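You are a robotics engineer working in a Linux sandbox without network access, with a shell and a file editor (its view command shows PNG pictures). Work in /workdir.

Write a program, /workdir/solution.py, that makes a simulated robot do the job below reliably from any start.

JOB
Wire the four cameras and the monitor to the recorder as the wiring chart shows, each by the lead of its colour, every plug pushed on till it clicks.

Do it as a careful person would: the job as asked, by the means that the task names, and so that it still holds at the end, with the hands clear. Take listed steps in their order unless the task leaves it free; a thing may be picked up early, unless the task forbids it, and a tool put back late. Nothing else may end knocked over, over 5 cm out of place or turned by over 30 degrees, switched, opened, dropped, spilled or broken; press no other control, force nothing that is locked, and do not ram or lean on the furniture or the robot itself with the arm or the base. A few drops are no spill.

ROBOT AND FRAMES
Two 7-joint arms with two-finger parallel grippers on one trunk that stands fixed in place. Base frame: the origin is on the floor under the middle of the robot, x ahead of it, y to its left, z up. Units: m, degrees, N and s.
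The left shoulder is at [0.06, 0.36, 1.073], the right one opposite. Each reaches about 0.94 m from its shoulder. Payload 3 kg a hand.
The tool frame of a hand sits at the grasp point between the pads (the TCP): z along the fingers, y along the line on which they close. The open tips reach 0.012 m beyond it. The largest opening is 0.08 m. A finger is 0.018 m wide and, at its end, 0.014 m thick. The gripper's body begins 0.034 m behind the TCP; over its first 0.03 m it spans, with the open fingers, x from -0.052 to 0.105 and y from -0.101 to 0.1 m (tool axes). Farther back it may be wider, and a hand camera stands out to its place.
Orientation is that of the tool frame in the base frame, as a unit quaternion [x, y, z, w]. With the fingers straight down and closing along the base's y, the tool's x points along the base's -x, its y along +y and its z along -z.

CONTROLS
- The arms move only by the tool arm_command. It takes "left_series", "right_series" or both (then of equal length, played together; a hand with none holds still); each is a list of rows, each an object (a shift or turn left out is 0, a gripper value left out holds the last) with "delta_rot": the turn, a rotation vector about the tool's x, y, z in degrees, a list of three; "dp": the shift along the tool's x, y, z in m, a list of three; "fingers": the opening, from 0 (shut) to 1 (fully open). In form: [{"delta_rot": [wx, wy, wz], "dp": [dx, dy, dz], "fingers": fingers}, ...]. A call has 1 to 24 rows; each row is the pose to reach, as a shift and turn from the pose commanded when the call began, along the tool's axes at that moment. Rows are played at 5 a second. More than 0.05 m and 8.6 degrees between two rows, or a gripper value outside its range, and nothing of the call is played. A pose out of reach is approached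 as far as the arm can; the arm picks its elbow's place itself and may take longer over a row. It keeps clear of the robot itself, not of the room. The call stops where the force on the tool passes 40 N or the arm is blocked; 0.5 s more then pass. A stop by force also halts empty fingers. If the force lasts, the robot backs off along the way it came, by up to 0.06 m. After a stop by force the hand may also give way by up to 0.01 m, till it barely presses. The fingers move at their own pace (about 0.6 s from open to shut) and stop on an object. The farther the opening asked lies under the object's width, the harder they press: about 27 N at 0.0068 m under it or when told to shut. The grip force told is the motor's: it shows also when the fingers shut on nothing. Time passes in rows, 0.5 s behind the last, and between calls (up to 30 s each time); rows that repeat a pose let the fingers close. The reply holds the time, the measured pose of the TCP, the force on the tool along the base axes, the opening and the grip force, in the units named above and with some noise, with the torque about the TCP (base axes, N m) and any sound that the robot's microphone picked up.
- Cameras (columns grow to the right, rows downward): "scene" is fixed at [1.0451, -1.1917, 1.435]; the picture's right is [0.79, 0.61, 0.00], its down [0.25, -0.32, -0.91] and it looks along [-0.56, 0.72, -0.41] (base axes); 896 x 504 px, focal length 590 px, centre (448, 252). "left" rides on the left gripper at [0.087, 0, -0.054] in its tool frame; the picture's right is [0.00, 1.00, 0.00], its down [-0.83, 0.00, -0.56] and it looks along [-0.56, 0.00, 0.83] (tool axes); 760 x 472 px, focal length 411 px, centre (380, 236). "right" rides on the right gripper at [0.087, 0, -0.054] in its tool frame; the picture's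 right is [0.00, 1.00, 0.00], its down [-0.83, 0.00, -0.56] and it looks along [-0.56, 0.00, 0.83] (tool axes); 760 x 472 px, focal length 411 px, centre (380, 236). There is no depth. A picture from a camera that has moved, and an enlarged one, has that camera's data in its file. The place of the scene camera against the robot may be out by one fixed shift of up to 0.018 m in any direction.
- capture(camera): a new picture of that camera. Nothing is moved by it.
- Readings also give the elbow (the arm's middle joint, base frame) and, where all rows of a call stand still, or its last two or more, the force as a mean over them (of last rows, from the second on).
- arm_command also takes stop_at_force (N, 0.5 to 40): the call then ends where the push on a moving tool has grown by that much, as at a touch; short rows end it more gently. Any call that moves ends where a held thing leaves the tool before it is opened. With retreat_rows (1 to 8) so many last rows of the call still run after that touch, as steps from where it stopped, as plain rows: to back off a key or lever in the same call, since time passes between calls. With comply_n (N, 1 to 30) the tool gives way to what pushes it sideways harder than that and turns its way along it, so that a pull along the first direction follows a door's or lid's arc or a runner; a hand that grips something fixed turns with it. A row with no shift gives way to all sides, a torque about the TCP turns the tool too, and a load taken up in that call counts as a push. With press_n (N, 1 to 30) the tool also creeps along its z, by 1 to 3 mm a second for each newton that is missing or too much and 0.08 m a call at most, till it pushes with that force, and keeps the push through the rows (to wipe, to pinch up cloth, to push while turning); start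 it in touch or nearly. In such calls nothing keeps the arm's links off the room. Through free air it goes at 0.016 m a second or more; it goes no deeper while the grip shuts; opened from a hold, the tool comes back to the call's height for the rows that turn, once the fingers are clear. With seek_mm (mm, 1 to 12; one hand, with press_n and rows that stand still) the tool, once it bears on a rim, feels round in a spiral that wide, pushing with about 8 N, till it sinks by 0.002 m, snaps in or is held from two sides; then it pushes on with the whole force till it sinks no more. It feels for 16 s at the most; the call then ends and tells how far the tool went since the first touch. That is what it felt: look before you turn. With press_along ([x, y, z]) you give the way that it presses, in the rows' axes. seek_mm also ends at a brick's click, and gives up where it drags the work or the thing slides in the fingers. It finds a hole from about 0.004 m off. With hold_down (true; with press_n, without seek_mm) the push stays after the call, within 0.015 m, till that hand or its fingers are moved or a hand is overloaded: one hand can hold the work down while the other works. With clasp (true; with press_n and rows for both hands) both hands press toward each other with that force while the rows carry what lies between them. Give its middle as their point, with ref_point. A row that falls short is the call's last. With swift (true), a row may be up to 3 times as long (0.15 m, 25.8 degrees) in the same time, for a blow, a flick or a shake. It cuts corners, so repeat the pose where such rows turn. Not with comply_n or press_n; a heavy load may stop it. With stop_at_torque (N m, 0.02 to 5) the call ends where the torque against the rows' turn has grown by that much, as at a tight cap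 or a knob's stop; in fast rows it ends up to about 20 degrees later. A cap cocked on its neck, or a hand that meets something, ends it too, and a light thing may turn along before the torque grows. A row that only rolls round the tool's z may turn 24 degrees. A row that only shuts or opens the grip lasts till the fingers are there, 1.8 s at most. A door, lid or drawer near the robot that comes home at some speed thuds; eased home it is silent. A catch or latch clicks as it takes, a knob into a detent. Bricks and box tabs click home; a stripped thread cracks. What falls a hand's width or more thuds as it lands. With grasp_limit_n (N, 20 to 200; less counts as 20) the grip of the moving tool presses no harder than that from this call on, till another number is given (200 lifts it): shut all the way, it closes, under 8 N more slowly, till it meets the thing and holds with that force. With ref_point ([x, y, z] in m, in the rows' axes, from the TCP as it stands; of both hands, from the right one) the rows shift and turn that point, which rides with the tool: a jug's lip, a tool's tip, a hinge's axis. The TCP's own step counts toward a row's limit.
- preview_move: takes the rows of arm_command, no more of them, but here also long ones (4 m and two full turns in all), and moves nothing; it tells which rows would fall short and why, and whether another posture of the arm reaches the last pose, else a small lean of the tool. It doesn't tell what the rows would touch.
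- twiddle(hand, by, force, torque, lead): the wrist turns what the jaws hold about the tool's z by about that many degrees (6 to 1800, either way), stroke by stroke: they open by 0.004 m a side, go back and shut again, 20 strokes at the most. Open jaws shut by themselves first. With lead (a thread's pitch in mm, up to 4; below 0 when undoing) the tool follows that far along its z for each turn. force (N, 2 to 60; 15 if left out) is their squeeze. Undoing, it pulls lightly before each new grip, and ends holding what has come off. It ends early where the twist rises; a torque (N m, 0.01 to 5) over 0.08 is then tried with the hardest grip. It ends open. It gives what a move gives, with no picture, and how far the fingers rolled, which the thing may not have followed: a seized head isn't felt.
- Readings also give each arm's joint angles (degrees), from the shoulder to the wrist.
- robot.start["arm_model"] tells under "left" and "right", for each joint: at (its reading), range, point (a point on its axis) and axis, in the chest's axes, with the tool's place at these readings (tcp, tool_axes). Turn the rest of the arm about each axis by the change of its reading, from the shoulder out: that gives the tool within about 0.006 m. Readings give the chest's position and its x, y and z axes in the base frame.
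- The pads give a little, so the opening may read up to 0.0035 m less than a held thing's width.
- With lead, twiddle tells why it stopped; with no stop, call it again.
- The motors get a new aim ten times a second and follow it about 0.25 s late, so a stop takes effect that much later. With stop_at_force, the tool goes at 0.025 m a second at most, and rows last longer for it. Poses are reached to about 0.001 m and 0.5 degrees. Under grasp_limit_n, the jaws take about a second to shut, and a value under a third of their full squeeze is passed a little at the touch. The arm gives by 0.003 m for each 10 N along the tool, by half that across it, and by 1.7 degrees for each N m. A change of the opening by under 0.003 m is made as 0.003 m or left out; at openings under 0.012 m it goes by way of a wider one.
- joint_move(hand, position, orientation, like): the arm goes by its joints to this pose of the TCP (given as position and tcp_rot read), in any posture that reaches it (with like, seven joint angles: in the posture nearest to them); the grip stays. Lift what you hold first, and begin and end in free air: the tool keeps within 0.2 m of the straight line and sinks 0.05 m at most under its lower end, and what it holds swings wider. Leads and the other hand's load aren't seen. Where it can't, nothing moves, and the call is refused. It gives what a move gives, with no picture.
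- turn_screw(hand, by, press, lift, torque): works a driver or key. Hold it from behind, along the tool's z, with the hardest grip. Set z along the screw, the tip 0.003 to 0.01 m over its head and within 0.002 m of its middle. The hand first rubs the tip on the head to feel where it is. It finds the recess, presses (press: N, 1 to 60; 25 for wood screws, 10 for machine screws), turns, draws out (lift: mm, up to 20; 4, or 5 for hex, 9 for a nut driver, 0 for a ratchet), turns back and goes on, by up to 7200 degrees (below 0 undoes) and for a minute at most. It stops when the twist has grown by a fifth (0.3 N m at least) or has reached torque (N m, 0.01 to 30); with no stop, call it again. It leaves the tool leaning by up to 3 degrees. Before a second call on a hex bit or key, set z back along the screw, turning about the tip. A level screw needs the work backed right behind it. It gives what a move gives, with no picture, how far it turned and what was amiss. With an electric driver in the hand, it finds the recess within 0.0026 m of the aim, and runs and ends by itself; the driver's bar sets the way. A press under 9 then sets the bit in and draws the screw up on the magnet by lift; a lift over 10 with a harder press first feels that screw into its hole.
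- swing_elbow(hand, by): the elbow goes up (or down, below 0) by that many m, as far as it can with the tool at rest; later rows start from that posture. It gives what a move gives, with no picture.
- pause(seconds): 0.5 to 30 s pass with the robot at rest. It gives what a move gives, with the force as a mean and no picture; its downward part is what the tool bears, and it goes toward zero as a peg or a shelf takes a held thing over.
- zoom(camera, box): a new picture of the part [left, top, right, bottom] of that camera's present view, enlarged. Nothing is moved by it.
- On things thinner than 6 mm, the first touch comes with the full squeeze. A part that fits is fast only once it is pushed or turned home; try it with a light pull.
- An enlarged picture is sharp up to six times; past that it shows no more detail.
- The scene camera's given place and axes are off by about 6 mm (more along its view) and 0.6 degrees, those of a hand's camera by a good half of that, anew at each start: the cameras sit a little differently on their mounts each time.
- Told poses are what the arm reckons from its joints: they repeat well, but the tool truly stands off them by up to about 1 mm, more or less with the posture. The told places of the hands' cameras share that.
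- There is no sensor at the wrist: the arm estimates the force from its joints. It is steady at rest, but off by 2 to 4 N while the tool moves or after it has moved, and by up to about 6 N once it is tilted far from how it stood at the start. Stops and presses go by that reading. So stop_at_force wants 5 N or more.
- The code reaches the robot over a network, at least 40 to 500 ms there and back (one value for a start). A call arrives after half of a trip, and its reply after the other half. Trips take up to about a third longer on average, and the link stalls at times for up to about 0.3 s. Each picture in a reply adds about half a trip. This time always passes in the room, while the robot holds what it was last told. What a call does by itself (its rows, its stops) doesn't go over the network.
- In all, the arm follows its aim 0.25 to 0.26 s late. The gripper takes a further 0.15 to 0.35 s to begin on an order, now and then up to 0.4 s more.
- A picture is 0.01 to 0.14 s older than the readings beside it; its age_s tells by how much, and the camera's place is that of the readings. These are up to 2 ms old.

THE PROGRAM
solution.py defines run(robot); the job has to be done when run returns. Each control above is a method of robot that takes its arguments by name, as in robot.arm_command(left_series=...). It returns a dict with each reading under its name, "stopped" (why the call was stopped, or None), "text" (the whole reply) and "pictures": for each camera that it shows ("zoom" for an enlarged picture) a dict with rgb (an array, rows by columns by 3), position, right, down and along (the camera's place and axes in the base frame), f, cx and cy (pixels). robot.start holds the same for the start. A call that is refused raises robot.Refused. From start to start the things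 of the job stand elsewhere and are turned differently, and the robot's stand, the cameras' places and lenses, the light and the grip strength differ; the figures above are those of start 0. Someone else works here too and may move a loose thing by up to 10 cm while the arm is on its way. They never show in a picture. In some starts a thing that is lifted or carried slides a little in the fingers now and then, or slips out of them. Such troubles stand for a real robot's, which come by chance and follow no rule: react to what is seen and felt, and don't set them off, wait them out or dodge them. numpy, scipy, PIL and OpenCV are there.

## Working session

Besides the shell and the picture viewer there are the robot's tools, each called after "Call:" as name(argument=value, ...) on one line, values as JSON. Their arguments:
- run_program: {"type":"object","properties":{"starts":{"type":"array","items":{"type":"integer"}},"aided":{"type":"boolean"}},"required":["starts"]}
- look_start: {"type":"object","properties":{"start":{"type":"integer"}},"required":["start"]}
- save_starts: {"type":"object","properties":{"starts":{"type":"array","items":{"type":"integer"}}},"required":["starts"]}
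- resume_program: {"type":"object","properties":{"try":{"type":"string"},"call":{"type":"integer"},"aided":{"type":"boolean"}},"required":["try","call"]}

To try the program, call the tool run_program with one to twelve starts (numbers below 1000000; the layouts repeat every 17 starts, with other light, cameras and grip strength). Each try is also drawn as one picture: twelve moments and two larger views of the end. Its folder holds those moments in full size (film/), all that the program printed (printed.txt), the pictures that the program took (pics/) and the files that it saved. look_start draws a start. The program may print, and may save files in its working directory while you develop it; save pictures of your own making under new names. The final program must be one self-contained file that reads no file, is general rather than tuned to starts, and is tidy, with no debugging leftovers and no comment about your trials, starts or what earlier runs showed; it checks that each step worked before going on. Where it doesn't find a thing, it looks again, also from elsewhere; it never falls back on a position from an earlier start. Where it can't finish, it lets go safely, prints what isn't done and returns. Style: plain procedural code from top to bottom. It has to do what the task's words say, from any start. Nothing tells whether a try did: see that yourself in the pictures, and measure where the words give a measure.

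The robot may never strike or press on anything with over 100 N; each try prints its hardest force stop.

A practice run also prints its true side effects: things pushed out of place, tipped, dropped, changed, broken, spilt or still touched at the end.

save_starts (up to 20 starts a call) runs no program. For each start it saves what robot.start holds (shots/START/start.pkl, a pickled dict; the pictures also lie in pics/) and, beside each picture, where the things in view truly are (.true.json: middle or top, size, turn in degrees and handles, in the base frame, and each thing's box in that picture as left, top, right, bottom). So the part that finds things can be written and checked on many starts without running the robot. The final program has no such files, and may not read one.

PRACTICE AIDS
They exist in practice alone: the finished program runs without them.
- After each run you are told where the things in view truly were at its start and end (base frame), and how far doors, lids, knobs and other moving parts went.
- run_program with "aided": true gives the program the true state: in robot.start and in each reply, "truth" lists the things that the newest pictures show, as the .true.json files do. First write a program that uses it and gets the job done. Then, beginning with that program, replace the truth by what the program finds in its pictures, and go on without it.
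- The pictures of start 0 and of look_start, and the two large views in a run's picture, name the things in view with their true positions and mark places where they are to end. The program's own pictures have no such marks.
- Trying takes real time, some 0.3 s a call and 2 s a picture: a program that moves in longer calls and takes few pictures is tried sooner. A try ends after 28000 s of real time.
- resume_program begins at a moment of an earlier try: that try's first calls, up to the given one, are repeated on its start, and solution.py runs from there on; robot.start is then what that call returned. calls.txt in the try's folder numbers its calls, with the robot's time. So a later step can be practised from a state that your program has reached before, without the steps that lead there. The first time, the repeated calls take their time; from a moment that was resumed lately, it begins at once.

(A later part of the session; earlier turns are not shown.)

```bash
cd /workdir && cat src/f_room.py src/g_work.py src/z_run.py
```

```text
# ---------------------------------------------------------------------------------------------------------- room for the hand

def lattice(xs, ys, zs):
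    return np.stack(np.meshgrid(xs, ys, zs), -1).reshape(-1, 3)


def finger_points(opening):
    sides = opening / 2 + np.array([0.0, 0.007, 0.0145])
    return np.vstack([lattice([-0.009, 0.0, 0.009], np.r_[sides, -sides], [0.012, -0.007]),
                      lattice([-0.0105, 0.0105], np.r_[sides + 0.012, -sides - 0.012], [-0.023])])


def body_points():
    """The gripper's body, the box on its front and the camera on its back, in the tool's frame."""
    width = np.linspace(-0.101, 0.101, 19)
    return np.vstack([lattice([-0.02, 0.0, 0.02], width, [-0.034]), lattice([-0.027, 0.027], width[::2], [-0.065]),
                      lattice([-0.032, 0.032], width[::2], [-0.1]),
                      lattice([-0.052, -0.035], [-0.017, 0.0, 0.017], [-0.044, -0.08]),
                      lattice([0.0905], [-0.013, 0.0, 0.013], [-0.036]),
                      lattice([0.069, 0.105], [-0.013, 0.0, 0.013], [-0.051])])


def placed(poses, points):
    return poses[:, None, :3] + np.einsum("kij,pj->kpi", tool_axes(*poses[:, 3:].T), points)


def fixed_boxes(without=None):
    """(u from, u to, n from, top) of all on the board that the hand has to keep off."""
    boxes = [(-0.28, 0.38, 0.011, 0.013), (-0.266, 0.368, 0.015, BOX_TOP), (-0.103, 0.103, 0.015, 0.071),
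             (-0.26, -0.12, 0.035, 0.125), (0.12, 0.26, 0.035, 0.125), (0.27, 0.38, 0.075, 0.14)]
    for name, u in SOCKETS.items():
        if name != without:
            boxes.append((u - 0.0085, u + 0.0085, SEATED_N - 0.026, 0.042) if name in S["made"]
                         else (u - 0.005, u + 0.005, 0.0, 0.039))
    return boxes


def clearance(poses, opening, plugs=(), without=None):
    """For each pose, how far the hand stays off the board, the table, these plugs and whatever else stands about."""
    fingers = finger_points(opening)
    u, n, h = np.moveaxis(placed(poses, np.vstack([fingers, body_points()])), -1, 0)
    room = h[:, len(fingers):].min(1) - 0.003
    for u0, u1, n0, top in fixed_boxes(without):
        gaps = np.maximum([np.maximum(u0 - u, u - u1), n0 - n, h - top], 0.0)
        room = np.minimum(room, np.sqrt((gaps ** 2).sum(0)).min(1))
    for plug in plugs:
        axis, (u0, n0, h0) = way(plug["heading"]), plug["centre"]
        along = np.clip((u - u0) * axis[0] + (n - n0) * axis[1], -0.014, 0.019)
        gaps = np.sqrt((u - u0 - along * axis[0]) ** 2 + (n - n0 - along * axis[1]) ** 2 + np.maximum(h - h0, 0) ** 2)
        room = np.minimum(room, gaps.min(1) - 0.006)
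    if "others" in S:
        apart = ndimage.map_coordinates(S["others"], [(n - AREA[1][0]) / 0.002, (u - AREA[0][0]) / 0.002], order=1,
                                        mode="nearest")
        room = np.minimum(room, np.hypot(apart, np.maximum(h - 0.068, 0.0)).min(1) - 0.002)
    return room


def note_other_things(view):
    """Keep, for each spot of the table, how far it is from anything bulky that is neither a lead nor the board."""
    grid = level_grid(*AREA, 0.0, 0.002)
    known = np.maximum.reduce([seen_as(view, name, grid) for name in COLOURS + ("wood",)]) > 0.3
    red = sample(view["rgb"], project(view, grid))[..., 0]
    bright = known & (red > 0.68 * np.percentile(red[known], 60)) if known.any() else known
    labels, count = ndimage.label(ndimage.binary_opening(ndimage.binary_closing(bright, np.ones((7, 7))), np.ones((9, 9))))
    if count:
        largest = labels == 1 + np.bincount(labels.ravel())[1:].argmax()
        table = cv2.convexHull(np.argwhere(largest)[:, ::-1].astype(np.int32))
        inside = cv2.erode(cv2.fillConvexPoly(np.zeros(known.shape, np.uint8), table, 1), np.ones((7, 7))) > 0
        foreign = ~known & inside & in_picture(view, project(view, grid)) & ~behind_fingers(view, grid)
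        bulky = ndimage.binary_opening(foreign & ((grid[..., 1] < 0.0) | (grid[..., 0] > 0.42)), np.ones((10, 10)))
        S["others"] = 0.002 * ndimage.distance_transform_edt(~bulky) if bulky.any() else np.ones(known.shape)


def in_reach(poses):
    """Whether the wrist stays within the arm's length and the last joint within its range."""
    finger_axis = tool_axes(*poses[:, 3:].T)[:, :, 2] @ S["axes"].T
    flange = S["origin"] + poses[:, :3] @ S["axes"].T - 0.207 * finger_axis - SHOULDER
    along = (flange * finger_axis).sum(1)
    wrist = np.hypot(np.linalg.norm(flange - along[:, None] * finger_axis, axis=1) - 0.088, along)
    twist = poses[:, 3] + S["yaw"] - np.degrees(np.arctan2(flange[:, 1], flange[:, 0]))
    return (wrist < 0.711) & (twist > -118.0) & (twist < 210.0)


def usable_heading(heading, place):
    """The same heading, counted the way round that suits the wrist at this place."""
    outward = S["origin"] + S["axes"] @ place - SHOULDER
    middle = np.degrees(np.arctan2(outward[1], outward[0])) + 46.0 - S["yaw"]
    return middle + wrap(heading - middle)


def docking_pose(socket, centre, axis, roll, n=SEATED_N):
    """The pose that holds a plug, given by its middle and axis in the tool's frame, in line with this socket."""
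    tilt = np.degrees(np.arctan2(axis[2], -axis[0]))
    axes = Rotation.from_rotvec([0.0, np.radians(roll), 0.0]).as_matrix() @ tool_axes(
        90.0 + np.degrees(np.arcsin(-axis[1])), tilt)
    heading, lean, pitch = Rotation.from_matrix(axes @ FINGERS_DOWN).as_euler("ZXY", degrees=True)
    return np.r_[np.array([SOCKETS[socket], n, SOCKET_H]) - axes @ centre, heading, -pitch, lean]


def docking_roll(socket, centre, axis):
    """The least roll about the plug with which the hand can push it home, or None."""
    rolls = np.arange(0.0, -28.0, -3.0)
    poses = np.array([docking_pose(socket, centre, axis, roll, SEATED_N + 0.002) for roll in rolls])
    good = in_reach(poses) & (clearance(poses, RELEASE - 0.002, without=socket) > 0.0015)
    return rolls[good.argmax()] if good.any() else None


# ---------------------------------------------------------------------------------------------------------- taking a plug

def tip_drop(tilt, roll, opening):
    """How far the lowest corner of the fingers lies under the grasp point."""
    tilt, roll = np.radians(tilt), np.radians(roll)
    return (0.012 * np.cos(tilt) + 0.009 * np.abs(np.sin(tilt))) * np.cos(roll) + (opening / 2 + 0.0145) * np.abs(np.sin(roll))


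def cable_share(view, points):
    """The part of these spots (last axis but one) that shows the colour of a lead."""
    return np.maximum.reduce([seen_as(view, colour, points) for colour in COLOURS]).mean(-1)


def in_hand(plug, pose):
    """The plug's middle and axis in the tool's frame."""
    axes = tool_axes(*pose[3:])
    return axes.T @ (plug["centre"] - pose[:3]), axes.T @ axis_of(plug)


def plan_grasp(view, plug, socket, others):
    """The best way to take this plug so that it can go on this socket: (cost, pose), or None."""
    tilts = {}
    for tilt in (6.0, 10.0, 14.0, 18.0, 21.0):
        lean = tool_axes(90.0, tilt).T
        rolls = [docking_roll(socket, lean @ [0.0, 0.004, -0.008], tool_axes(90.0, tilt + slip).T @ way(90.0))
                 for slip in (0.0, -4.0)]
        if rolls[0] is not None:
            tilts[tilt] = 0.03 * abs(tilt - 11.0) + 0.02 * abs(rolls[0]) + (rolls[1] is None)
    if not tilts:
        return None
    shift, turn, tilt, roll = [x.ravel() for x in np.meshgrid([-0.002, -0.006, 0.002], [0.0, -9.0, 9.0, -18.0, 18.0],
                                                              list(tilts), [0.0, -7.0, 7.0])]
    heading = usable_heading(plug["heading"] + turn, plug["centre"])
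    middle = plug["centre"] + shift[:, None] * axis_of(plug)
    beside = lattice(np.arange(-0.010, 0.011, 0.002), np.r_[0.011:0.029:0.002, -0.011:-0.029:-0.002], [0.0])
    spots = middle[:, None] + np.einsum("pj,jik->kpi", beside[:, :2], np.array([way(heading), way(heading + 90.0)]))
    cables = cable_share(view, spots - 0.004 * UP)
    tips = plug["centre"][2] - np.where(cables > 0.015, 0.0036, 0.0065)
    height = tips + tip_drop(tilt, roll, OPENING)
    poses = np.c_[middle[:, :2], height, heading, tilt, roll]
    finger_axis = tool_axes(heading, tilt, roll)[:, :, 2]
    poses[:, :2] -= finger_axis[:, :2] * ((middle[:, 2] - height) / finger_axis[:, 2])[:, None]
    room = clearance(poses, OPENING, others)
    cost = (np.array([tilts[t] for t in tilt]) + 80.0 * np.abs(shift + 0.002) + 0.06 * np.abs(turn) + 0.08 * np.abs(roll)
            + 1.0 * (cables > 0.015) + 4.0 * cables + 200.0 * np.maximum(0.007 - room, 0.0)
            + 3.0 * ((cables > 0.015) & (roll != 0)))
    cost[(room < 0.003) | ~in_reach(poses) | ~in_reach(poses + [0, 0, 0.06, 0, 0, 0])] = np.inf
    return (cost.min(), poses[cost.argmin()]) if np.isfinite(cost.min()) else None


def travel(goal, **options):
    """Go to this pose by way of a height that clears the leads and the board."""
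    return move(raised(S["at"], 0.12), raised(goal, 0.12), goal, **options)


def look_down_on(place, heading):
    """A close picture of this place from nearly straight above, or None."""
    for tilt, slant in ((-10.0, 12.0), (0.0, 18.0), (10.0, 27.0), (20.0, 36.0)):
        camera = place + 0.2 * (UP - np.tan(np.radians(slant)) * way(heading))
        pose = np.r_[camera - tool_axes(heading, tilt) @ CAMERA, heading, tilt, 0.0]
        pose = raised(pose, 0.125)
        if in_reach(pose[None])[0]:
            return look() if travel(pose, opening=OPENING, wait=1) else None
    return None


def plugs_around(view, place, reach=0.13):
    ranges = (place[0] - reach, place[0] + reach), (min(place[1], 0.0) - reach, min(place[1] + reach, 0.008))
    return [plug for colour in COLOURS for plug in find_plugs(view, colour, *ranges)[:free_ends(colour)]]


def free_ends(colour):
    return 2 - list(S["made"].values()).count(colour)


def look_closely(plug, heading):
    """Go over the plug and find it afresh. Gives the picture, the plug and the plugs around it, or None."""
    view = look_down_on(plug["centre"], usable_heading(heading, plug["centre"]))
    if view is None:
        return None
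    around = [fit_plug([view], other, (0.003, 0.003, 1e-6, 8.0, 1e-3)) for other in plugs_around(view, plug["centre"])]
    around = [other for other in around if other["match"] > 0.3]
    same = [other for other in around if other["colour"] == plug["colour"]
            and np.linalg.norm(other["centre"] - plug["centre"]) < 0.04]
    if not same:
        return None
    plug = max(same, key=lambda other: other["score"])
    return view, plug, [other for other in around if other is not plug]


def lower_onto(pose):
    """Bring the fingers down to this pose, gently at the end. True if they got there or nearly."""
    if not move_exactly(shifted(pose, 0.016 * UP), step=0.02):
        return False
    move(pose, step=0.004, stop_at_force=7.0)
    return S["at"][2] - pose[2] < 0.004


def holds_plug():
    return 0.0125 < S["reply"]["right_gripper_width"] < 0.0185


def grasp(plug, socket, heading):
    """Take the plug by its body and lift it. Gives its middle and axis in the tool's frame, or None."""
    seen = look_closely(plug, heading)
    plan = seen and plan_grasp(seen[0], seen[1], socket, seen[2])
    if not plan:
        return None
    view, plug, others = seen
    hover = shifted(plan[1], 0.05 * UP)
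    if not move(raised(hover, S["at"][2] - 0.03), hover, wait=1):
        return None
    found = fit_plug([view, look()], plug, (0.003, 0.003, 0.003, 5.0, 4.0))
    if found["match"] < plug["match"] - 0.25:
        return None
    found["centre"][2] = max(PLUG_H, found["centre"][2] + 0.001)
    plug = dict(found, pitch=0.0 if abs(found["pitch"]) < 5.0 else found["pitch"])
    plan = plan_grasp(view, plug, socket, others)
    if not plan or not lower_onto(plan[1]):
        return None
    move(S["at"], opening=0.0)
    centre, axis = in_hand(dict(plug, heading=S["at"][3]), S["at"])
    if holds_plug():
        move(shifted(S["at"], 0.05 * UP), step=0.02)
    if not holds_plug():
        move(S["at"], opening=OPENING)
        return None
    return centre * [1, 0, 1], axis * [1, 0, 1] / np.hypot(axis[0], axis[2])


def plan_rake(view, plug, others):
    """Where to set the shut fingers behind the plug's cable, and where to draw them: (cost, first pose, last pose)."""
    cable = trace_cable(view, plug, 0.11)
    near_board = plug["centre"][1] > -0.11
    best = None
    for index in range(4, len(cable) - 3, 2):
        run = cable[index + 3] - cable[index - 3]
        for heading in np.arange(60.0, 121.0, 15.0) if near_board else np.arange(0.0, 360.0, 20.0):
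            ahead, left = way(heading), way(heading + 90.0)
            skew = abs(run @ ahead) / np.linalg.norm(run)
            if skew > 0.75:
                continue
            under = cable[np.abs((cable - cable[index]) @ left) < 0.016]
            under = under[np.linalg.norm(under - cable[index], axis=1) < 0.03]
            heel = cable[index] + ahead * (((under - cable[index]) @ ahead).max() + 0.0055)
            length = np.clip((heel[1] + 0.125) / ahead[1], 0.05, 0.15) if near_board else 0.05
            tilt = np.array([12.0, 18.0, 24.0])
            first = np.c_[np.tile(heel[:2], (3, 1)), 0.001 + tip_drop(tilt, 0.0, 0.0),
                          np.full(3, usable_heading(heading, heel)), tilt, np.zeros(3)]
            first[:, :3] += (0.009 * np.cos(np.radians(tilt)) - 0.012 * np.sin(np.radians(tilt)))[:, None] * ahead
            last = first - np.r_[length * ahead, 0, 0, 0]
            above = first - np.c_[0.03 * tool_axes(*first[:, 3:].T)[:, :, 2], np.zeros((3, 3))]
            room = np.minimum.reduce([clearance(first, 0.0, others + [plug]), clearance(above, 0.0),
                                      clearance((first + last) / 2, 0.0), clearance(last, 0.0)])
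            swept = lattice(np.arange(-length, 0.018, 0.003), np.arange(-0.015, 0.016, 0.003), [0.0])
            spots = heel + swept[:, :1] * ahead + swept[:, 1:2] * left
            strangers = np.maximum.reduce([seen_as(view, colour, spots) for colour in COLOURS if colour != plug["colour"]])
            cost = (25.0 * abs(0.004 * index - 0.028) + 1.5 * skew + 8.0 * strangers.mean() + 0.02 * tilt
                    + 6.0 * cable_share(view, spots[swept[:, 0] > 0.0]) + 200.0 * np.maximum(0.005 - room, 0.0)
                    + 0.02 * abs(wrap(heading - 90.0)) * near_board + 40.0 * np.maximum(-0.22 - last[:, 1], 0.0))
            cost[(room < 0.001) | ~in_reach(first) | ~in_reach(last)] = np.inf
            if np.isfinite(cost.min()) and (best is None or cost.min() < best[0]):
                best = cost.min(), first[cost.argmin()], last[cost.argmin()]
    return best


def rake(plug, heading):
    """Hook the cable behind the plug with the fingertips and draw it out to where there is room."""
    seen = look_closely(plug, heading)
    plan = seen and plan_rake(*seen)
    if not plan:
        return False
    _, first, last = plan
    finger_axis = tool_axes(*first[3:])[:, 2]
    above = shifted(first, -0.07 * finger_axis)
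    if not move(raised(above, 0.12), above, opening=0.0) or not move_exactly(shifted(first, -0.016 * finger_axis), step=0.02):
        return False
    move(first, step=0.004, stop_at_force=7.0)
    if S["reply"]["stopped"]:
        move(shifted(S["at"], 0.0005 * UP))
    move(np.r_[last[:2], S["at"][2:]], step=0.012)
    move(shifted(S["at"], 0.012 * way(first[3]) + 0.006 * UP), shifted(S["at"], 0.012 * way(first[3]) + 0.06 * UP), step=0.02)
    return True


# ---------------------------------------------------------------------------------------------------------- pushing it on

def see_held_plug(colour, centre, axis):
    """Look how the plug sits between the fingers now. Gives its middle and axis in the tool's frame, or None."""
    view = look()
    pose = measured_pose(S["at"][3])
    axes = tool_axes(*pose[3:])
    forward = axes @ axis
    plug = {"colour": colour, "centre": pose[:3] + axes @ centre, "pitch": np.degrees(np.arcsin(forward[2])),
            "heading": np.degrees(np.arctan2(forward[1], forward[0]))}
    plug = fit_plug([view], plug, (0.004, 0.001, 0.003, 2.0, 8.0))
    return in_hand(plug, pose) if plug["match"] > 0.4 else None


def push_on(colour, socket, centre, axis):
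    """Carry the held plug to the socket and push it on. True once it has clicked home."""
    roll = docking_roll(socket, centre, axis)
    if roll is None:
        return False
    before = docking_pose(socket, centre, axis, roll, -0.065)
    out = np.r_[S["at"][0], min(S["at"][1], -0.07), max(S["at"][2], 0.075), S["at"][3:]]
    if not move(out, shifted(before, [0.0, -0.02, 0.075 - before[2]]), before, step=0.03, wait=1):
        return False
    for rise in (0.0, 0.0025, -0.0025):
        seen = holds_plug() and see_held_plug(colour, centre, axis)
        roll = docking_roll(socket, *seen) if seen else None
        if roll is None:
            return False
        centre, axis = seen
        if not move_exactly(shifted(docking_pose(socket, centre, axis, roll, -0.032), rise * UP), step=0.012):
            return False
        inward = tool_axes(*S["at"][3:]).T @ way(90.0)
        move(S["at"], wait=2, press_n=22.0, seek_mm=4.0, press_along=inward.tolist())
        if "snap" in S["reply"]["text"]:
            S["made"][socket] = colour
            move(S["at"], opening=RELEASE)
            move(shifted(S["at"], -0.045 * tool_axes(*S["at"][3:])[:, 2]), step=0.02)
            return True
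        move(shifted(S["at"], -0.02 * way(90.0)), step=0.005)
        move(docking_pose(socket, centre, axis, roll, -0.065), step=0.015, wait=1)
    return False


def put_down(view, centre, axis, others):
    """Lay the held plug on a clear spot nearby and let go."""
    if holds_plug():
        spots = lattice(S["at"][0] + np.arange(-0.08, 0.09, 0.02), np.arange(-0.18, -0.09, 0.02), [0.0])
        tilt = np.clip(np.degrees(np.arctan2(axis[2], -axis[0])), 0.0, 21.0)
        height = max(PLUG_H + 0.001 - (tool_axes(90.0, tilt) @ centre)[2], 0.002 + tip_drop(tilt, 0.0, OPENING))
        poses = np.c_[spots[:, :2], np.tile([height, 90.0, tilt, 0.0], (len(spots), 1))]
        around = lattice(np.arange(-0.03, 0.031, 0.003), np.arange(-0.03, 0.031, 0.003), [0.003])
        cost = (10.0 * cable_share(view, spots[:, None] + around) + 3.0 * np.linalg.norm(spots[:, :2] - S["at"][:2], axis=1)
                + 10.0 * (clearance(poses, OPENING, others) < 0.004) + 10.0 * ~in_reach(poses))
        pose = poses[cost.argmin()]
        move(raised(S["at"], 0.07), raised(pose, 0.07), shifted(pose, 0.015 * UP), step=0.025)
        move(pose, step=0.004, stop_at_force=7.0)
    move(S["at"], opening=OPENING)
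    move(shifted(S["at"], 0.04 * UP), step=0.02)


# ---------------------------------------------------------------------------------------------------------- the job

def survey():
    """Look over the table. Gives the picture and the loose plugs, each with the picture that shows it."""
    plugs = []
    for shift in ([0, 0, 0, 0, 0, 0], [0.2, -0.04, -0.14, 0, 5, 0], [-0.18, -0.04, -0.14, 0, 5, 0]):
        if not any(shift):
            move(raised(S["at"], 0.12))
        move(OVERVIEW + shift, opening=0.08, wait=1)
        view = look()
        if not any(shift):
            whole = view
            note_other_things(view)
        for colour in COLOURS:
            for plug in find_plugs(view, colour)[:free_ends(colour)]:
                plug = dict(fit_plug([view], plug, (0.003, 0.003, 1e-6, 8.0, 1e-3)), view=view)
                if plug["match"] > 0.45 and all(np.linalg.norm(plug["centre"] - other["centre"]) > 0.012 for other in plugs):
                    plugs.append(plug)
        if all(sum(plug["colour"] == colour for plug in plugs) >= free_ends(colour) for colour in COLOURS):
            break
    return whole, plugs


def choose_step(chart, plugs):
    """What to do next: (cost, plug, socket, heading of the hand), with no socket where the lead has to be raked out."""
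    steps = []
    for plug in plugs:
        colour = plug["colour"]
        sockets = sorted((name for name in chart[colour] if name not in S["made"]), key=SOCKETS.get)
        others = [other for other in plugs if other is not plug]
        twin = next((other for other in others if other["colour"] == colour), None)
        if not sockets:
            continue
        if len(sockets) == 1:
            socket, cost = sockets[0], -6.0
        elif twin is None:
            socket, cost = min(sockets, key=lambda name: abs(SOCKETS[name] - plug["centre"][0])), 8.0
        else:
            socket = sockets[int(plug["centre"][0] > twin["centre"][0])]
            span = np.linalg.norm(twin["centre"][:2] - [SOCKETS[socket], 0.0])
            cost = -30.0 * max(plug["centre"][1], twin["centre"][1]) + 8.0 * max(0.42 - span, 0.0)
        cost += 3.0 * S["failures"].get(socket, 0)
        plan = plan_grasp(plug["view"], plug, socket, others)
        if plan:
            steps.append((cost + plan[0], plug, socket, plan[1][3]))
        if not plan or S["failures"].get(socket, 0) >= 2:
            plan = plan_rake(plug["view"], plug, others)
            if plan:
                steps.append((cost + 3.0 + 0.5 * plan[0] + 2.0 * S["rakes"].get(socket, 0), plug, socket, -1000 + plan[1][3]))
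    return min(steps, key=lambda step: step[0], default=None)


def run(robot):
    S.update(robot=robot, reply=robot.start, made={}, failures={}, rakes={})
    park_left_arm()
    if not find_board():
        print("Not done: the recorder and its sockets were not found; nothing is wired.")
        return
    chart = {"yellow": ("DOOR", "CH 2"), "blue": ("YARD", "CH 4"), "red": ("GATE", "CH 1"), "green": ("SHED", "CH 3"),
             "white": ("MONITOR", "OUT")}
    for _ in range(24):
        view, plugs = survey()
        step = choose_step(chart, plugs)
        if len(S["made"]) == len(SOCKETS) or step is None:
            break
        _, plug, socket, heading = step
        if heading < -500:
            S["rakes"][socket] = S["rakes"].get(socket, 0) + 1
            rake(plug, heading + 1000)
            continue
        held = grasp(plug, socket, heading)
        if held and not push_on(plug["colour"], socket, *held):
            put_down(view, *held, plugs)
        if socket not in S["made"]:
            S["failures"][socket] = S["failures"].get(socket, 0) + 1
    print("made", S["made"])
```

```bash
cd /workdir && cat dev/log.py dev/trace.py tmp/lg.py tmp/sv.py mk.sh
```

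```text
# ---- dev logging
import pickle, time
LOG=[]
_take=take_picture
def take_picture(camera="right", box=None):
    reply = S["robot"].capture(camera=camera) if box is None else S["robot"].zoom(camera=camera, box=box)
    pic=next(iter(reply["pictures"].values()))
    import inspect
    tag='/'.join(f.function for f in inspect.stack()[1:5] if f.function not in('look',))
    LOG.append(dict(pic={k:v for k,v in pic.items()},tag=tag,at=S.get('at'),mount=S.get('mount'),origin=S.get('origin'),axes=S.get('axes'),truth=reply.get('truth'),camera=camera,box=box,made=dict(S.get('made',{})),extra=S.get('extra'),t=S['reply']['time']))
    S['truth']=reply.get('truth')
    return pic
def dump():
    for e in LOG:
        if 'rgb' in e['pic']: e['png']=cv2.imencode('.png',e['pic']['rgb'])[1]; e['pic']={k:v for k,v in e['pic'].items() if k!='rgb'}
    pickle.dump(LOG,open('log.pkl','wb'))
_adj=adjust_frame
def adjust_frame(s,g):
    m=_adj(s,g); print('adjust',[len(h) for _,h in s],np.round(np.median(m),2),np.round(m.max(),2),np.round(S['mount'][:3]*1000,1),np.round(np.degrees(S['mount'][3:]),2),np.round(S['origin'],4),round(S['yaw'],2)); return m
_gb=guess_board
def guess_board(p):
    g=_gb(p); print('guess',[(round(float(s),2),np.round(o,3).tolist(),float(y)) for s,o,y in g[:2]]); return g
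def tb(P): return S['axes'].T@(np.array(P)-S['origin'])
def truth_plugs():
    out=[]
    T=S['truth'] or []
    for t in T:
        if t['name'].endswith('patch plug'):
            c=t['name'].split()[0]; ld=[x for x in T if x['name']==c+' patch lead']
            P=tb(t['centre']); a=None
            if ld:
                e=min([tb(x) for x in ld[0]['corners']],key=lambda x:np.linalg.norm(x-P)); a=np.degrees(np.arctan2((P-e)[1],(P-e)[0]))
            out.append((c,P,a,t.get('tilt')))
    return out

import builtins, traceback
_out=open('dbg.txt','w')
def dbg(*a):
    builtins.print(*a,file=_out,flush=True)
def f3(x): return '['+' '.join('%.4f'%v if abs(v)<1 and i<3 else '%.1f'%v for i,v in enumerate(np.ravel(x)))+']'
def fp(p): return f"{p['colour']}{f3(p['centre'])} hd{p['heading']:.0f} p{p['pitch']:.0f} s{p.get('score',0):.2f} m{p.get('match',0):.2f}"
_print=print
def print(*a):
    dbg(*a)
    if a and str(a[0]).startswith(('made','Not','All')): _print(*a)
_move=move
def move(*st,**kw):
    ok=_move(*st,**kw); r=S['reply']
    ex=[l for l in r['text'].split('\n') if not l.startswith(('left_','right_','chest','time','left joints','right joints'))]
    if not ok or ex or 'stop_at_force' in kw or kw.get('opening')==0:
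        dbg(f"    mv t={r['time']} ok={ok} goal{f3(st[-1])} meas{f3(measured_pose(S['at'][3]))} F={r['right_contact_force']} w={r['right_gripper_width']}",' | '.join(ex)[:260], '' if ok else r['right_joint angles'])
    return ok
def traced(name,show):
    f=globals()[name]
    def g(*a,**k):
        t=time.process_time(); r=f(*a,**k); s=show(r,*a)
        if s: dbg(f"{name} t={S['reply']['time']:.0f} cpu={time.process_time()-t:.1f} pic{len(LOG)-1}:",s)
        return r
    globals()[name]=g
def near_truth(colour):
    T=[x for x in truth_plugs() if x[0]==colour]
    if not T: return ''
    c,p,a,t=min(T,key=lambda x:np.linalg.norm(x[1]-S['at'][:3])); pose=measured_pose(S['at'][3])
    return f" truth inhand {f3(tool_axes(*pose[3:]).T@(p-pose[:3]))} tilt {t} (hand tilt {pose[4]:.1f})"
def ih(r): return 'None' if not r else f"{f3(r[0])} tilt {np.degrees(np.arctan2(r[1][2],-r[1][0])):.1f} yaw {np.degrees(np.arcsin(r[1][1])):.1f}"
traced('survey',lambda r:'\n      '+'; '.join(f"{p['colour'][0]}({p['centre'][0]:.3f},{p['centre'][1]:.3f},{p['heading']:.0f}|{p['match']:.1f})" for p in r[1]))
traced('choose_step',lambda r,*a: 'None' if r is None else f"=========== {r[0]:.1f} {fp(r[1])} {r[2:]}")
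traced('look_closely',lambda r,*a: 'None' if r is None else fp(r[1]))
traced('grasp',lambda r,*a: ih(r))
traced('rake',lambda r,*a: str(r))
traced('see_held_plug',lambda r,c,*a: ih(r)+f" m{S['lastfit']['match']:.2f}"+near_truth(c))
traced('push_on',lambda r,*a: str(r))
traced('put_down',lambda r,*a: 'done')
_fit=fit_plug
def fit_plug(v,p,s):
    r=_fit(v,p,s); S['lastfit']=r
    if len(v)>1: dbg('    fit2',fp(r))
    LOG[-1].setdefault('fits',[]).append(({k:x for k,x in p.items() if k!='view'},{k:x for k,x in r.items() if k!='view'},s))
    return r
_run=run
def run(robot):
    try: _run(robot)
    except Exception: dbg(traceback.format_exc()); _print(traceback.format_exc()[-600:])
    dump()
import pickle,glob,sys
SRC=''.join(open(f).read() for f in sorted(glob.glob('/workdir/src/[a-z]_*.py')))
exec(SRC)
def load(run):
    L=pickle.load(open(f'/workdir/runs/{run}/log.pkl','rb'))
    for e in L: e['pic']['rgb']=cv2.imdecode(e['png'],1)
    return L
def use(e):
    S.update(origin=e['origin'],axes=e['axes'],mount=e['mount'],at=e['at'],made=e.get('made',{}),yaw=np.degrees(np.arctan2(e['axes'][1,0],e['axes'][0,0])))
    return view_of(e['pic'],e['mount'] if e['camera']=='right' else np.zeros(6))
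def tb(P): return S['axes'].T@(np.array(P)-S['origin'])
def truth_plugs(T):
    out=[]
    for t in T or []:
        if t['name'].endswith('patch plug'):
            c=t['name'].split()[0]; ld=[x for x in T if x['name']==c+' patch lead']
            P=tb(t['centre']); a=None
            if ld:
                e=min([tb(x) for x in ld[0]['corners']],key=lambda x:np.linalg.norm(x-P)); a=np.degrees(np.arctan2((P-e)[1],(P-e)[0]))
            out.append((c,P,a,t.get('tilt')))
    return out
def tile(ims,cols,out='tmp/a.png',scale=1):
    H=max(i.shape[0] for i in ims); W=max(i.shape[1] for i in ims); rows=(len(ims)+cols-1)//cols
    M=np.zeros((rows*H,cols*W,3),np.uint8)
    for k,i in enumerate(ims): M[k//cols*H:k//cols*H+i.shape[0],k%cols*W:k%cols*W+i.shape[1]]=i if i.ndim==3 else i[...,None]
    cv2.imwrite('/workdir/'+out,cv2.resize(M,None,fx=scale,fy=scale,interpolation=cv2.INTER_AREA)[:,:,::-1])
PAL=dict(red=(255,0,0),green=(0,200,0),blue=(0,80,255),yellow=(255,220,0),white=(255,255,255))
def paint(maps): return np.clip(sum(maps[c][...,None]*np.array(PAL[c]) for c in PAL),0,255).astype(np.uint8)
# sv.py run [first last cols scale] : orthophotos of the survey pictures
exec(open('/workdir/tmp/lg.py').read())
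L=load(sys.argv[1]); a=[float(x) for x in sys.argv[2:]]+[0,999,4,1][len(sys.argv)-2:]
ims=[]
for k,e in enumerate(L):
    if 'survey' in e['tag'] and e['at'][2]>0.35 and a[0]<=k<=a[1]:
        v=use(e); g=level_grid((-0.35,0.48),(-0.32,0.06),0.008,0.0018/a[3]); im=sample(cv2.GaussianBlur(v['rgb'],(0,0),0.5),project(v,g))[::-1].copy()
        cv2.putText(im,f"{k} t{e['t']:.0f}",(3,im.shape[0]-5),0,0.5,(255,0,255),1); ims.append(im)
tile(ims,int(a[2]))
#!/bin/bash
# mk.sh [extra files...] : solution.py = src/*.py + extras
cd /workdir; cat src/[a-z]_*.py "$@" > solution.py; python -m py_compile solution.py
```

```bash
cd /workdir && python tmp/sv.py 007_start23 0 999 4 1 && cut -c1-260 runs/007_start23/dbg.txt | grep -v '^adjust' | head -130; ls runs/007_start23
```

```text
guess [(-0.11, [0.65, 0.175, 0.74], -42.5), (-2.66, [0.665, 0.2, 0.74], -25.0)]
guess [(0.12, [0.66, 0.185, 0.74], -45.0), (-2.52, [0.685, 0.21, 0.74], -25.0)]
guess [(-0.18, [0.66, 0.185, 0.74], -45.0), (-1.85, [0.86, 0.515, 0.74], -127.5)]
guess [(-0.26, [0.655, 0.175, 0.74], -42.5), (-2.27, [0.695, 0.195, 0.74], -27.5)]
survey t=48 cpu=1.4 pic13: 
      r(-0.053,-0.218,183|0.8); r(0.365,-0.233,-1|0.8); y(0.289,-0.164,0|0.9); y(-0.129,-0.164,180|0.9); g(0.158,-0.147,0|0.7); g(-0.261,-0.140,179|0.7); b(0.176,-0.050,3|0.8); b(-0.243,-0.061,180|0.8); w(0.237,-0.196,6|0.8); w(-0.184,-0.246,182|0.7)
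choose_step t=48 cpu=0.8 pic13: =========== 5.4 blue[-0.2432 -0.0605 0.0080] hd180 p0 s0.99 m0.79 ('YARD', np.float64(-910.0))
look_closely t=54 cpu=0.2 pic14: blue[-0.2444 -0.0613 0.0080] hd181 p-0 s1.00 m0.86
    mv t=56.1 ok=True goal[-0.1944 -0.0634 0.0831 90.0 12.0 0.0] meas[-0.1948 -0.0628 0.0818 89.9 11.9 0.0] F=[-0.1, -0.4, -1.0] w=0.0  
    mv t=59.8 ok=True goal[-0.1944 -0.0488 0.0146 90.0 12.0 0.0] meas[-0.1945 -0.0481 0.0148 89.9 11.8 -0.0] F=[0.7, 1.1, -0.1] w=0.0  
rake t=63 cpu=0.4 pic14: True
survey t=67 cpu=1.5 pic15: 
      r(0.365,-0.233,-1|0.8); r(-0.053,-0.219,184|0.8); y(0.289,-0.164,0|0.9); y(-0.130,-0.164,180|0.9); g(-0.262,-0.140,178|0.8); g(0.157,-0.147,1|0.7); b(-0.241,-0.125,179|0.8); b(0.170,-0.050,9|0.8); w(0.237,-0.196,5|0.8); w(-0.184,-0.246,182|0.7)
choose_step t=67 cpu=1.1 pic15: =========== 5.7 green[0.1574 -0.1468 0.0080] hd1 p0 s0.98 m0.69 ('SHED', np.float64(0.5803836683091674))
look_closely t=74 cpu=0.5 pic16: green[0.1574 -0.1475 0.0080] hd-1 p0 s1.00 m0.75
    fit2 green[0.1579 -0.1479 0.0061] hd-1 p0 s1.00 m0.78
    mv t=80.2 ok=True goal[0.1542 -0.1478 0.0178 -1.1 10.0 0.0] meas[0.1539 -0.1479 0.0174 -1.1 10.1 0.0] F=[-0.7, 0.3, 0.0] w=0.0274  
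    mv t=81.3 ok=True goal[0.1542 -0.1478 0.0178 -1.1 10.0 0.0] meas[0.1538 -0.1480 0.0176 -1.1 10.1 0.0] F=[-0.8, 0.2, 0.0] w=0.0158  
grasp t=82 cpu=0.8 pic17: [-0.0020 0.0000 0.0103] tilt 10.0 yaw 0.0
see_held_plug t=86 cpu=0.2 pic18: [-0.0041 -0.0006 0.0132] tilt 10.3 yaw -0.2 m0.69 truth inhand [-0.0019 -0.0003 0.0110] tilt 90 (hand tilt 10.1)
    mv t=94.7 ok=False goal[0.2294 -0.0384 0.0457 90.2 10.3 0.0] meas[0.2300 -0.0184 0.0452 90.7 8.0 0.7] F=[-1.2, -1.5, 0.4] w=0.0158 the right tool went since the first touch: [0.0054, 0.0049, 0.0005] | heard: snap | stopped in row 3 (right hand): it sank an
push_on t=97 cpu=0.2 pic18: True
survey t=101 cpu=2.1 pic19: 
      r(-0.053,-0.219,184|0.8); r(0.365,-0.233,-1|0.8); y(0.299,-0.164,-1|0.9); y(-0.117,-0.170,168|0.9); g(-0.114,-0.141,171|0.6); b(0.170,-0.050,9|0.8); b(-0.241,-0.124,179|0.7); w(0.237,-0.196,6|0.8); w(-0.184,-0.246,182|0.7)
choose_step t=101 cpu=2.1 pic19: =========== -2.6 green[-0.1138 -0.1414 0.0080] hd171 p0 s0.98 m0.64 ('CH 3', np.float64(-740.0))
look_closely t=112 cpu=0.9 pic20: green[-0.1154 -0.1415 0.0080] hd173 p0 s1.00 m0.83
    mv t=115.7 ok=True goal[-0.0655 -0.1459 0.0831 260.0 12.0 0.0] meas[-0.0662 -0.1454 0.0829 260.1 12.2 -0.2] F=[-0.4, 0.7, -1.8] w=0.0  
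    mv t=119.4 ok=True goal[-0.0680 -0.1603 0.0146 260.0 12.0 0.0] meas[-0.0674 -0.1601 0.0146 260.1 12.1 0.3] F=[0.2, 0.7, -0.3] w=0.0  
rake t=122 cpu=1.5 pic20: True
survey t=129 cpu=2.3 pic21: 
      r(-0.053,-0.219,183|0.8); r(0.364,-0.233,-1|0.8); y(-0.117,-0.170,168|0.9); y(0.299,-0.164,-1|0.9); g(-0.106,-0.109,196|0.7); b(-0.242,-0.124,187|0.8); b(0.170,-0.050,10|0.8); w(-0.184,-0.246,182|0.8); w(0.236,-0.196,6|0.8)
choose_step t=129 cpu=0.9 pic21: =========== -5.9 green[-0.1064 -0.1092 0.0080] hd196 p0 s0.99 m0.74 ('CH 3', np.float64(195.73998107537835))
look_closely t=137 cpu=1.1 pic22: green[-0.1072 -0.1097 0.0080] hd197 p0 s1.00 m0.80
    fit2 green[-0.1078 -0.1098 0.0055] hd197 p0 s1.00 m0.83
    mv t=144.0 ok=True goal[-0.1047 -0.1088 0.0149 197.0 10.0 0.0] meas[-0.1043 -0.1090 0.0151 197.1 9.9 0.1] F=[-0.3, 0.5, -0.1] w=0.027  
    mv t=145.3 ok=True goal[-0.1047 -0.1088 0.0149 197.0 10.0 0.0] meas[-0.1043 -0.1090 0.0152 197.0 9.9 0.1] F=[-0.3, 0.5, 0.2] w=0.0162  
grasp t=146 cpu=1.4 pic23: [-0.0020 0.0000 0.0073] tilt 10.0 yaw 0.0
see_held_plug t=151 cpu=0.1 pic24: [-0.0034 -0.0004 0.0099] tilt 8.3 yaw 0.0 m0.70 truth inhand [-0.0020 0.0007 0.0083] tilt 90 (hand tilt 10.1)
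    mv t=169.1 ok=False goal[-0.0004 -0.0368 0.0428 90.0 8.3 0.0] meas[-0.0001 -0.0180 0.0419 89.9 6.9 1.9] F=[-0.9, -1.8, -0.2] w=0.016 the right tool went since the first touch: [0.0049, 0.0044, -0.0009] | heard: snap | stopped in row 3 (right hand): it sank
push_on t=171 cpu=0.1 pic24: True
survey t=175 cpu=2.2 pic25: 
      r(-0.053,-0.219,184|0.8); r(0.365,-0.233,-1|0.8); y(0.299,-0.164,-1|0.9); y(-0.117,-0.170,168|0.9); b(-0.148,-0.015,141|0.8); b(0.206,-0.050,51|0.8); w(0.237,-0.196,5|0.8); w(-0.184,-0.246,182|0.7)
choose_step t=175 cpu=0.8 pic25: =========== 3.0 blue[0.2058 -0.0495 0.0080] hd51 p0 s0.97 m0.78 ('CH 4', np.float64(59.944135059032845))
look_closely t=181 cpu=0.3 pic26: blue[0.2058 -0.0500 0.0080] hd51 p0 s1.00 m0.83
    fit2 blue[0.2061 -0.0494 0.0063] hd51 p-0 s1.00 m0.84
    mv t=187.1 ok=True goal[0.2039 -0.0525 0.0153 60.1 14.0 0.0] meas[0.2032 -0.0523 0.0172 60.1 14.1 -0.3] F=[-1.1, 1.3, 4.9] w=0.0267  
    mv t=188.3 ok=True goal[0.2039 -0.0525 0.0153 60.1 14.0 0.0] meas[0.2041 -0.0533 0.0167 59.9 14.2 -0.1] F=[-1.8, 0.0, 4.4] w=0.0158  
grasp t=189 cpu=0.7 pic27: [-0.0019 -0.0000 0.0080] tilt 14.0 yaw -0.0
see_held_plug t=192 cpu=0.1 pic28: [-0.0026 -0.0003 0.0116] tilt 13.3 yaw 1.1 m0.72 truth inhand [-0.0007 -0.0001 0.0097] tilt 90 (hand tilt 14.0)
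    mv t=212.0 ok=False goal[0.0362 -0.0373 0.0440 88.9 13.4 0.2] meas[0.0365 -0.0212 0.0462 90.3 11.9 -0.0] F=[-7.6, -6.0, -3.4] w=0.0158 the right tool went since the first touch: [0.0028, 0.0024, 0.0028] [25.9, 59.7, 17.9, 74.5, -22.0, 37.0, 4.8]
see_held_plug t=214 cpu=0.1 pic29: [-0.0036 -0.0006 0.0130] tilt 10.7 yaw 1.2 m0.65 truth inhand [0.0001 -0.0002 0.0107] tilt 86 (hand tilt 13.9)
    mv t=223.7 ok=False goal[0.0363 -0.0379 0.0481 88.8 10.7 0.0] meas[0.0361 -0.0171 0.0474 88.7 8.2 -0.1] F=[-1.8, -3.1, -1.0] w=0.0158 the right tool went since the first touch: [0.0048, 0.0046, 0.0004] | heard: snap | stopped in row 3 (right hand): it sank
push_on t=226 cpu=0.3 pic29: True
survey t=229 cpu=2.0 pic30: 
      r(-0.053,-0.218,183|0.8); r(0.365,-0.233,-1|0.8); y(-0.118,-0.170,169|0.9); y(0.299,-0.164,-1|0.9); b(-0.177,-0.013,117|0.8); w(0.237,-0.196,5|0.8); w(-0.184,-0.246,181|0.7)
choose_step t=229 cpu=0.5 pic30: =========== -3.1 blue[-0.1771 -0.0134 0.0080] hd117 p0 s0.97 m0.81 ('YARD', np.float64(98.90317885987548))
look_closely t=236 cpu=0.3 pic31: blue[-0.1770 -0.0133 0.0080] hd115 p0 s1.00 m0.84
    fit2 blue[-0.1771 -0.0127 0.0066] hd116 p1 s1.00 m0.83
    mv t=241.8 ok=True goal[-0.1741 -0.0206 0.0157 97.6 18.0 0.0] meas[-0.1739 -0.0207 0.0164 97.4 18.2 -0.2] F=[0.3, 0.3, -0.1] w=0.0269  
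    mv t=242.9 ok=True goal[-0.1741 -0.0206 0.0157 97.6 18.0 0.0] meas[-0.1740 -0.0211 0.0162 97.4 18.2 -0.2] F=[-0.5, -0.2, -0.1] w=0.0158  
grasp t=244 cpu=0.6 pic32: [-0.0054 0.0000 0.0099] tilt 18.0 yaw 0.0
see_held_plug t=246 cpu=0.1 pic33: [-0.0064 -0.0002 0.0121] tilt 17.7 yaw 1.0 m0.71 truth inhand [-0.0031 0.0002 0.0105] tilt 89 (hand tilt 18.2)
    mv t=255.2 ok=False goal[-0.1503 -0.0417 0.0431 89.0 17.7 0.0] meas[-0.1506 -0.0217 0.0437 89.1 16.0 0.1] F=[-0.8, -0.3, 0.0] w=0.0158 the right tool went since the first touch: [0.0051, 0.0048, 0.0007] | heard: snap | stopped in row 3 (right hand): it san
push_on t=258 cpu=0.2 pic33: True
survey t=261 cpu=1.8 pic34: 
      r(-0.053,-0.218,183|0.8); r(0.364,-0.233,-1|0.8); y(-0.118,-0.170,168|0.9); y(0.299,-0.164,-1|0.9); w(-0.183,-0.246,182|0.7); w(0.237,-0.196,6|0.8)
choose_step t=261 cpu=0.4 pic34: =========== 4.9 yellow[-0.1176 -0.1699 0.0080] hd168 p0 s1.00 m0.92 ('DOOR', np.float64(168.45896541917347))
look_closely t=268 cpu=0.5 pic35: yellow[-0.1187 -0.1698 0.0080] hd169 p-0 s1.00 m0.91
    fit2 yellow[-0.1191 -0.1697 0.0058] hd169 p1 s1.00 m0.93
    mv t=273.9 ok=True goal[-0.1159 -0.1703 0.0149 168.7 10.0 0.0] meas[-0.1160 -0.1707 0.0147 168.5 9.7 -0.1] F=[-0.6, 1.1, 0.0] w=0.0272  
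    mv t=275.1 ok=True goal[-0.1159 -0.1703 0.0149 168.7 10.0 0.0] meas[-0.1161 -0.1708 0.0147 168.5 9.7 -0.1] F=[-0.4, 1.1, 0.1] w=0.0162  
grasp t=276 cpu=0.8 pic36: [-0.0020 0.0000 0.0073] tilt 10.0 yaw 0.0
see_held_plug t=280 cpu=0.1 pic37: [-0.0038 -0.0006 0.0097] tilt 6.0 yaw 0.9 m0.75 truth inhand [-0.0006 -0.0002 0.0079] tilt 91 (hand tilt 10.1)
    mv t=287.8 ok=False goal[-0.2307 -0.0367 0.0427 89.1 6.0 0.0] meas[-0.2306 -0.0169 0.0443 89.2 3.8 -0.3] F=[-2.7, -2.0, -0.9] w=0.0156 the right tool went since the first touch: [0.005, 0.0048, 0.0002] | heard: snap | stopped in row 3 (right hand): it sank
push_on t=291 cpu=0.2 pic37: True
survey t=294 cpu=1.9 pic38: 
      r(-0.053,-0.218,183|0.8); r(0.365,-0.233,-1|0.8); y(0.102,-0.181,-2|1.0); w(0.237,-0.196,5|0.8); w(-0.184,-0.246,182|0.7)
choose_step t=294 cpu=0.3 pic38: =========== -4.7 yellow[0.1021 -0.1810 0.0080] hd-2 p0 s1.00 m0.96 ('CH 2', np.float64(-1.6291977178245531))
look_closely t=301 cpu=0.5 pic39: yellow[0.1022 -0.1820 0.0080] hd357 p0 s1.00 m0.93
    fit2 yellow[0.1022 -0.1822 0.0067] hd357 p1 s1.00 m0.93
    mv t=307.3 ok=True goal[0.0985 -0.1820 0.0178 -2.8 10.0 0.0] meas[0.0981 -0.1817 0.0177 -2.6 9.8 -0.1] F=[-0.2, 0.7, -0.4] w=0.0272  
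    mv t=308.5 ok=True goal[0.0985 -0.1820 0.0178 -2.8 10.0 0.0] meas[0.0981 -0.1817 0.0177 -2.6 9.8 -0.1] F=[-0.1, 0.7, -0.6] w=0.0158  
grasp t=310 cpu=0.8 pic40: [-0.0020 0.0000 0.0103] tilt 10.0 yaw -0.0
see_held_plug t=313 cpu=0.1 pic41: [-0.0038 -0.0007 0.0121] tilt 5.3 yaw -0.7 m0.80 truth inhand [-0.0022 -0.0004 0.0104] tilt 90 (hand tilt 10.0)
    mv t=331.8 ok=False goal[-0.0377 -0.0369 0.0452 90.7 5.3 0.0] meas[-0.0362 -0.0180 0.0442 90.9 3.6 3.1] F=[-0.9, 0.8, -1.3] w=0.0158 the right tool went since the first touch: [0.0058, 0.0048, -0.0019] | heard: snap | stopped in row 3 (right hand): it sank
push_on t=334 cpu=0.2 pic41: True
survey t=338 cpu=1.8 pic42: 
      r(-0.053,-0.219,184|0.8); r(0.365,-0.233,-1|0.8); w(0.237,-0.196,6|0.8); w(-0.184,-0.246,182|0.7)
choose_step t=338 cpu=0.2 pic42: =========== 6.4 white[0.2368 -0.1960 0.0080] hd6 p0 s1.00 m0.80 ('MONITOR', np.float64(5.785649688940765))
look_closely t=344 cpu=0.3 pic43: white[0.2370 -0.1967 0.0080] hd6 p0 s1.00 m0.72
    fit2 white[0.2375 -0.1967 0.0068] hd5 p-1 s1.00 m0.70
    mv t=350.3 ok=True goal[0.2325 -0.1972 0.0159 5.5 21.0 0.0] meas[0.2324 -0.1975 0.0159 5.4 21.1 -0.0] F=[-0.8, 0.1, -1.7] w=0.027  
    mv t=351.4 ok=True goal[0.2325 -0.1972 0.0159 5.5 21.0 0.0] meas[0.2324 -0.1975 0.0156 5.4 21.1 -0.0] F=[-0.8, 0.1, -1.8] w=0.016  
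grasp t=353 cpu=0.5 pic44: [-0.0019 0.0000 0.0092] tilt 21.0 yaw -0.0
see_held_plug t=356 cpu=0.2 pic45: None m-0.06 truth inhand [-0.0004 -0.0004 0.0082] tilt 90 (hand tilt 21.0)
push_on t=356 cpu=0.2 pic45: False
    mv t=359.7 ok=True goal[0.3212 -0.1000 0.0169 90.0 21.0 0.0] meas[0.3213 -0.0998 0.0170 90.3 20.9 0.1] F=[0.2, 0.5, -0.2] w=0.016  
put_down t=362 cpu=0.0 pic45: done
survey t=366 cpu=1.4 pic46: 
      r(-0.053,-0.218,183|0.8); r(0.364,-0.233,-1|0.8); w(-0.007,-0.236,181|0.8); w(0.326,-0.092,74|0.8)
choose_step t=366 cpu=0.3 pic46: =========== 5.4 white[-0.0070 -0.2357 0.0080] hd181 p0 s1.00 m0.82 ('OUT', np.float64(181.22800826379017))
look_closely t=372 cpu=0.5 pic47: white[-0.0078 -0.2359 0.0080] hd182 p0 s1.00 m0.76
    fit2 white[-0.0079 -0.2359 0.0077] hd182 p0 s1.00 m0.76
    mv t=378.9 ok=True goal[-0.0042 -0.2358 0.0185 181.8 10.0 0.0] meas[-0.0041 -0.2360 0.0183 181.7 9.9 0.1] F=[0.5, 1.4, -0.6] w=0.0269  
    mv t=380.1 ok=True goal[-0.0042 -0.2358 0.0185 181.8 10.0 0.0] meas[-0.0040 -0.2359 0.0185 182.2 9.9 0.1] F=[0.8, 1.4, -0.2] w=0.0158  
grasp t=381 cpu=0.9 pic48: [-0.0020 -0.0000 0.0103] tilt 10.0 yaw 0.0
see_held_plug t=385 cpu=0.1 pic49: None m-0.18 truth inhand [-0.0012 -0.0002 0.0137] tilt 89 (hand tilt 9.9)
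push_on t=385 cpu=0.1 pic49: False
    mv t=388.7 ok=False goal[0.0940 -0.1000 0.0188 90.0 10.0 0.0] meas[0.0931 -0.0994 0.0213 90.3 9.9 -0.0] F=[1.6, 0.5, 0.6] w=0.0138 stopped in row 4 (right hand): the force on the tool changed by as much as was asked; the commanded pose now lies on the row'
put_down t=391 cpu=0.0 pic49: done
survey t=394 cpu=1.7 pic50: 
      r(-0.053,-0.218,176|0.8); r(0.365,-0.233,-0|0.8); w(0.090,-0.094,92|0.9); w(0.327,-0.091,63|0.8)
choose_step t=394 cpu=0.2 pic50: =========== 6.6 red[-0.0529 -0.2181 0.0080] hd176 p0 s1.00 m0.83 ('CH 1', np.float64(176.42286037902923))
look_closely t=400 cpu=0.3 pic51: red[-0.0538 -0.2184 0.0080] hd177 p-0 s1.00 m0.85
    fit2 red[-0.0543 -0.2185 0.0057] hd177 p1 s1.00 m0.87
    mv t=405.4 ok=True goal[-0.0511 -0.2186 0.0149 177.0 10.0 0.0] meas[-0.0511 -0.2189 0.0150 176.9 10.0 0.1] F=[0.6, 0.4, -0.2] w=0.0274  
    mv t=406.6 ok=True goal[-0.0511 -0.2186 0.0149 177.0 10.0 0.0] meas[-0.0510 -0.2179 0.0150 176.9 10.0 0.1] F=[0.6, 0.5, 0.0] w=0.016  
grasp t=408 cpu=0.6 pic52: [-0.0020 0.0000 0.0073] tilt 10.0 yaw 0.0
see_held_plug t=411 cpu=0.1 pic53: [-0.0027 -0.0004 0.0101] tilt 7.4 yaw 0.6 m0.84 truth inhand [-0.0013 0.0006 0.0084] tilt 91 (hand tilt 9.9)
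    mv t=420.0 ok=False goal[-0.0745 -0.0360 0.0432 89.4 7.4 0.0] meas[-0.0744 -0.0172 0.0436 90.0 5.5 0.3] F=[-1.3, -0.5, -0.7] w=0.0156 the right tool went since the first touch: [0.0049, 0.0046, 0.0005] | heard: snap | stopped in row 3 (right hand): it sank
push_on t=423 cpu=0.2 pic53: True
survey t=426 cpu=1.3 pic54: 
      r(0.245,-0.237,343|0.7); w(0.088,-0.093,92|0.9); w(0.327,-0.091,59|0.8)
choose_step t=426 cpu=0.2 pic54: =========== -5.6 red[0.2448 -0.2372 0.0080] hd343 p0 s0.97 m0.69 ('GATE', np.float64(-17.060671692209226))
look_closely t=433 cpu=0.5 pic55: red[0.2456 -0.2377 0.0080] hd343 p0 s0.99 m0.71
    fit2 red[0.2461 -0.2382 0.0055] hd342 p0 s0.99 m0.72
    mv t=439.2 ok=True goal[0.2430 -0.2372 0.0149 -17.9 10.0 0.0] meas[0.2430 -0.2378 0.0147 -17.7 10.0 -0.1] F=[-0.2, 0.7, -1.4] w=0.0274  
    mv t=440.3 ok=True goal[0.2430 -0.2372 0.0149 -17.9 10.0 0.0] meas[0.2431 -0.2374 0.0149 -17.7 10.0 -0.1] F=[0.1, 1.0, -1.2] w=0.016  
grasp t=442 cpu=0.9 pic56: [-0.0020 0.0000 0.0073] tilt 10.0 yaw 0.0
see_held_plug t=446 cpu=0.1 pic57: [-0.0028 -0.0005 0.0093] tilt 7.3 yaw -0.3 m0.78 truth inhand [-0.0014 0.0000 0.0080] tilt 91 (hand tilt 10.0)
calls.txt
dbg.txt
film
film.png
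log.pkl
pics
printed.txt
solution.py
```

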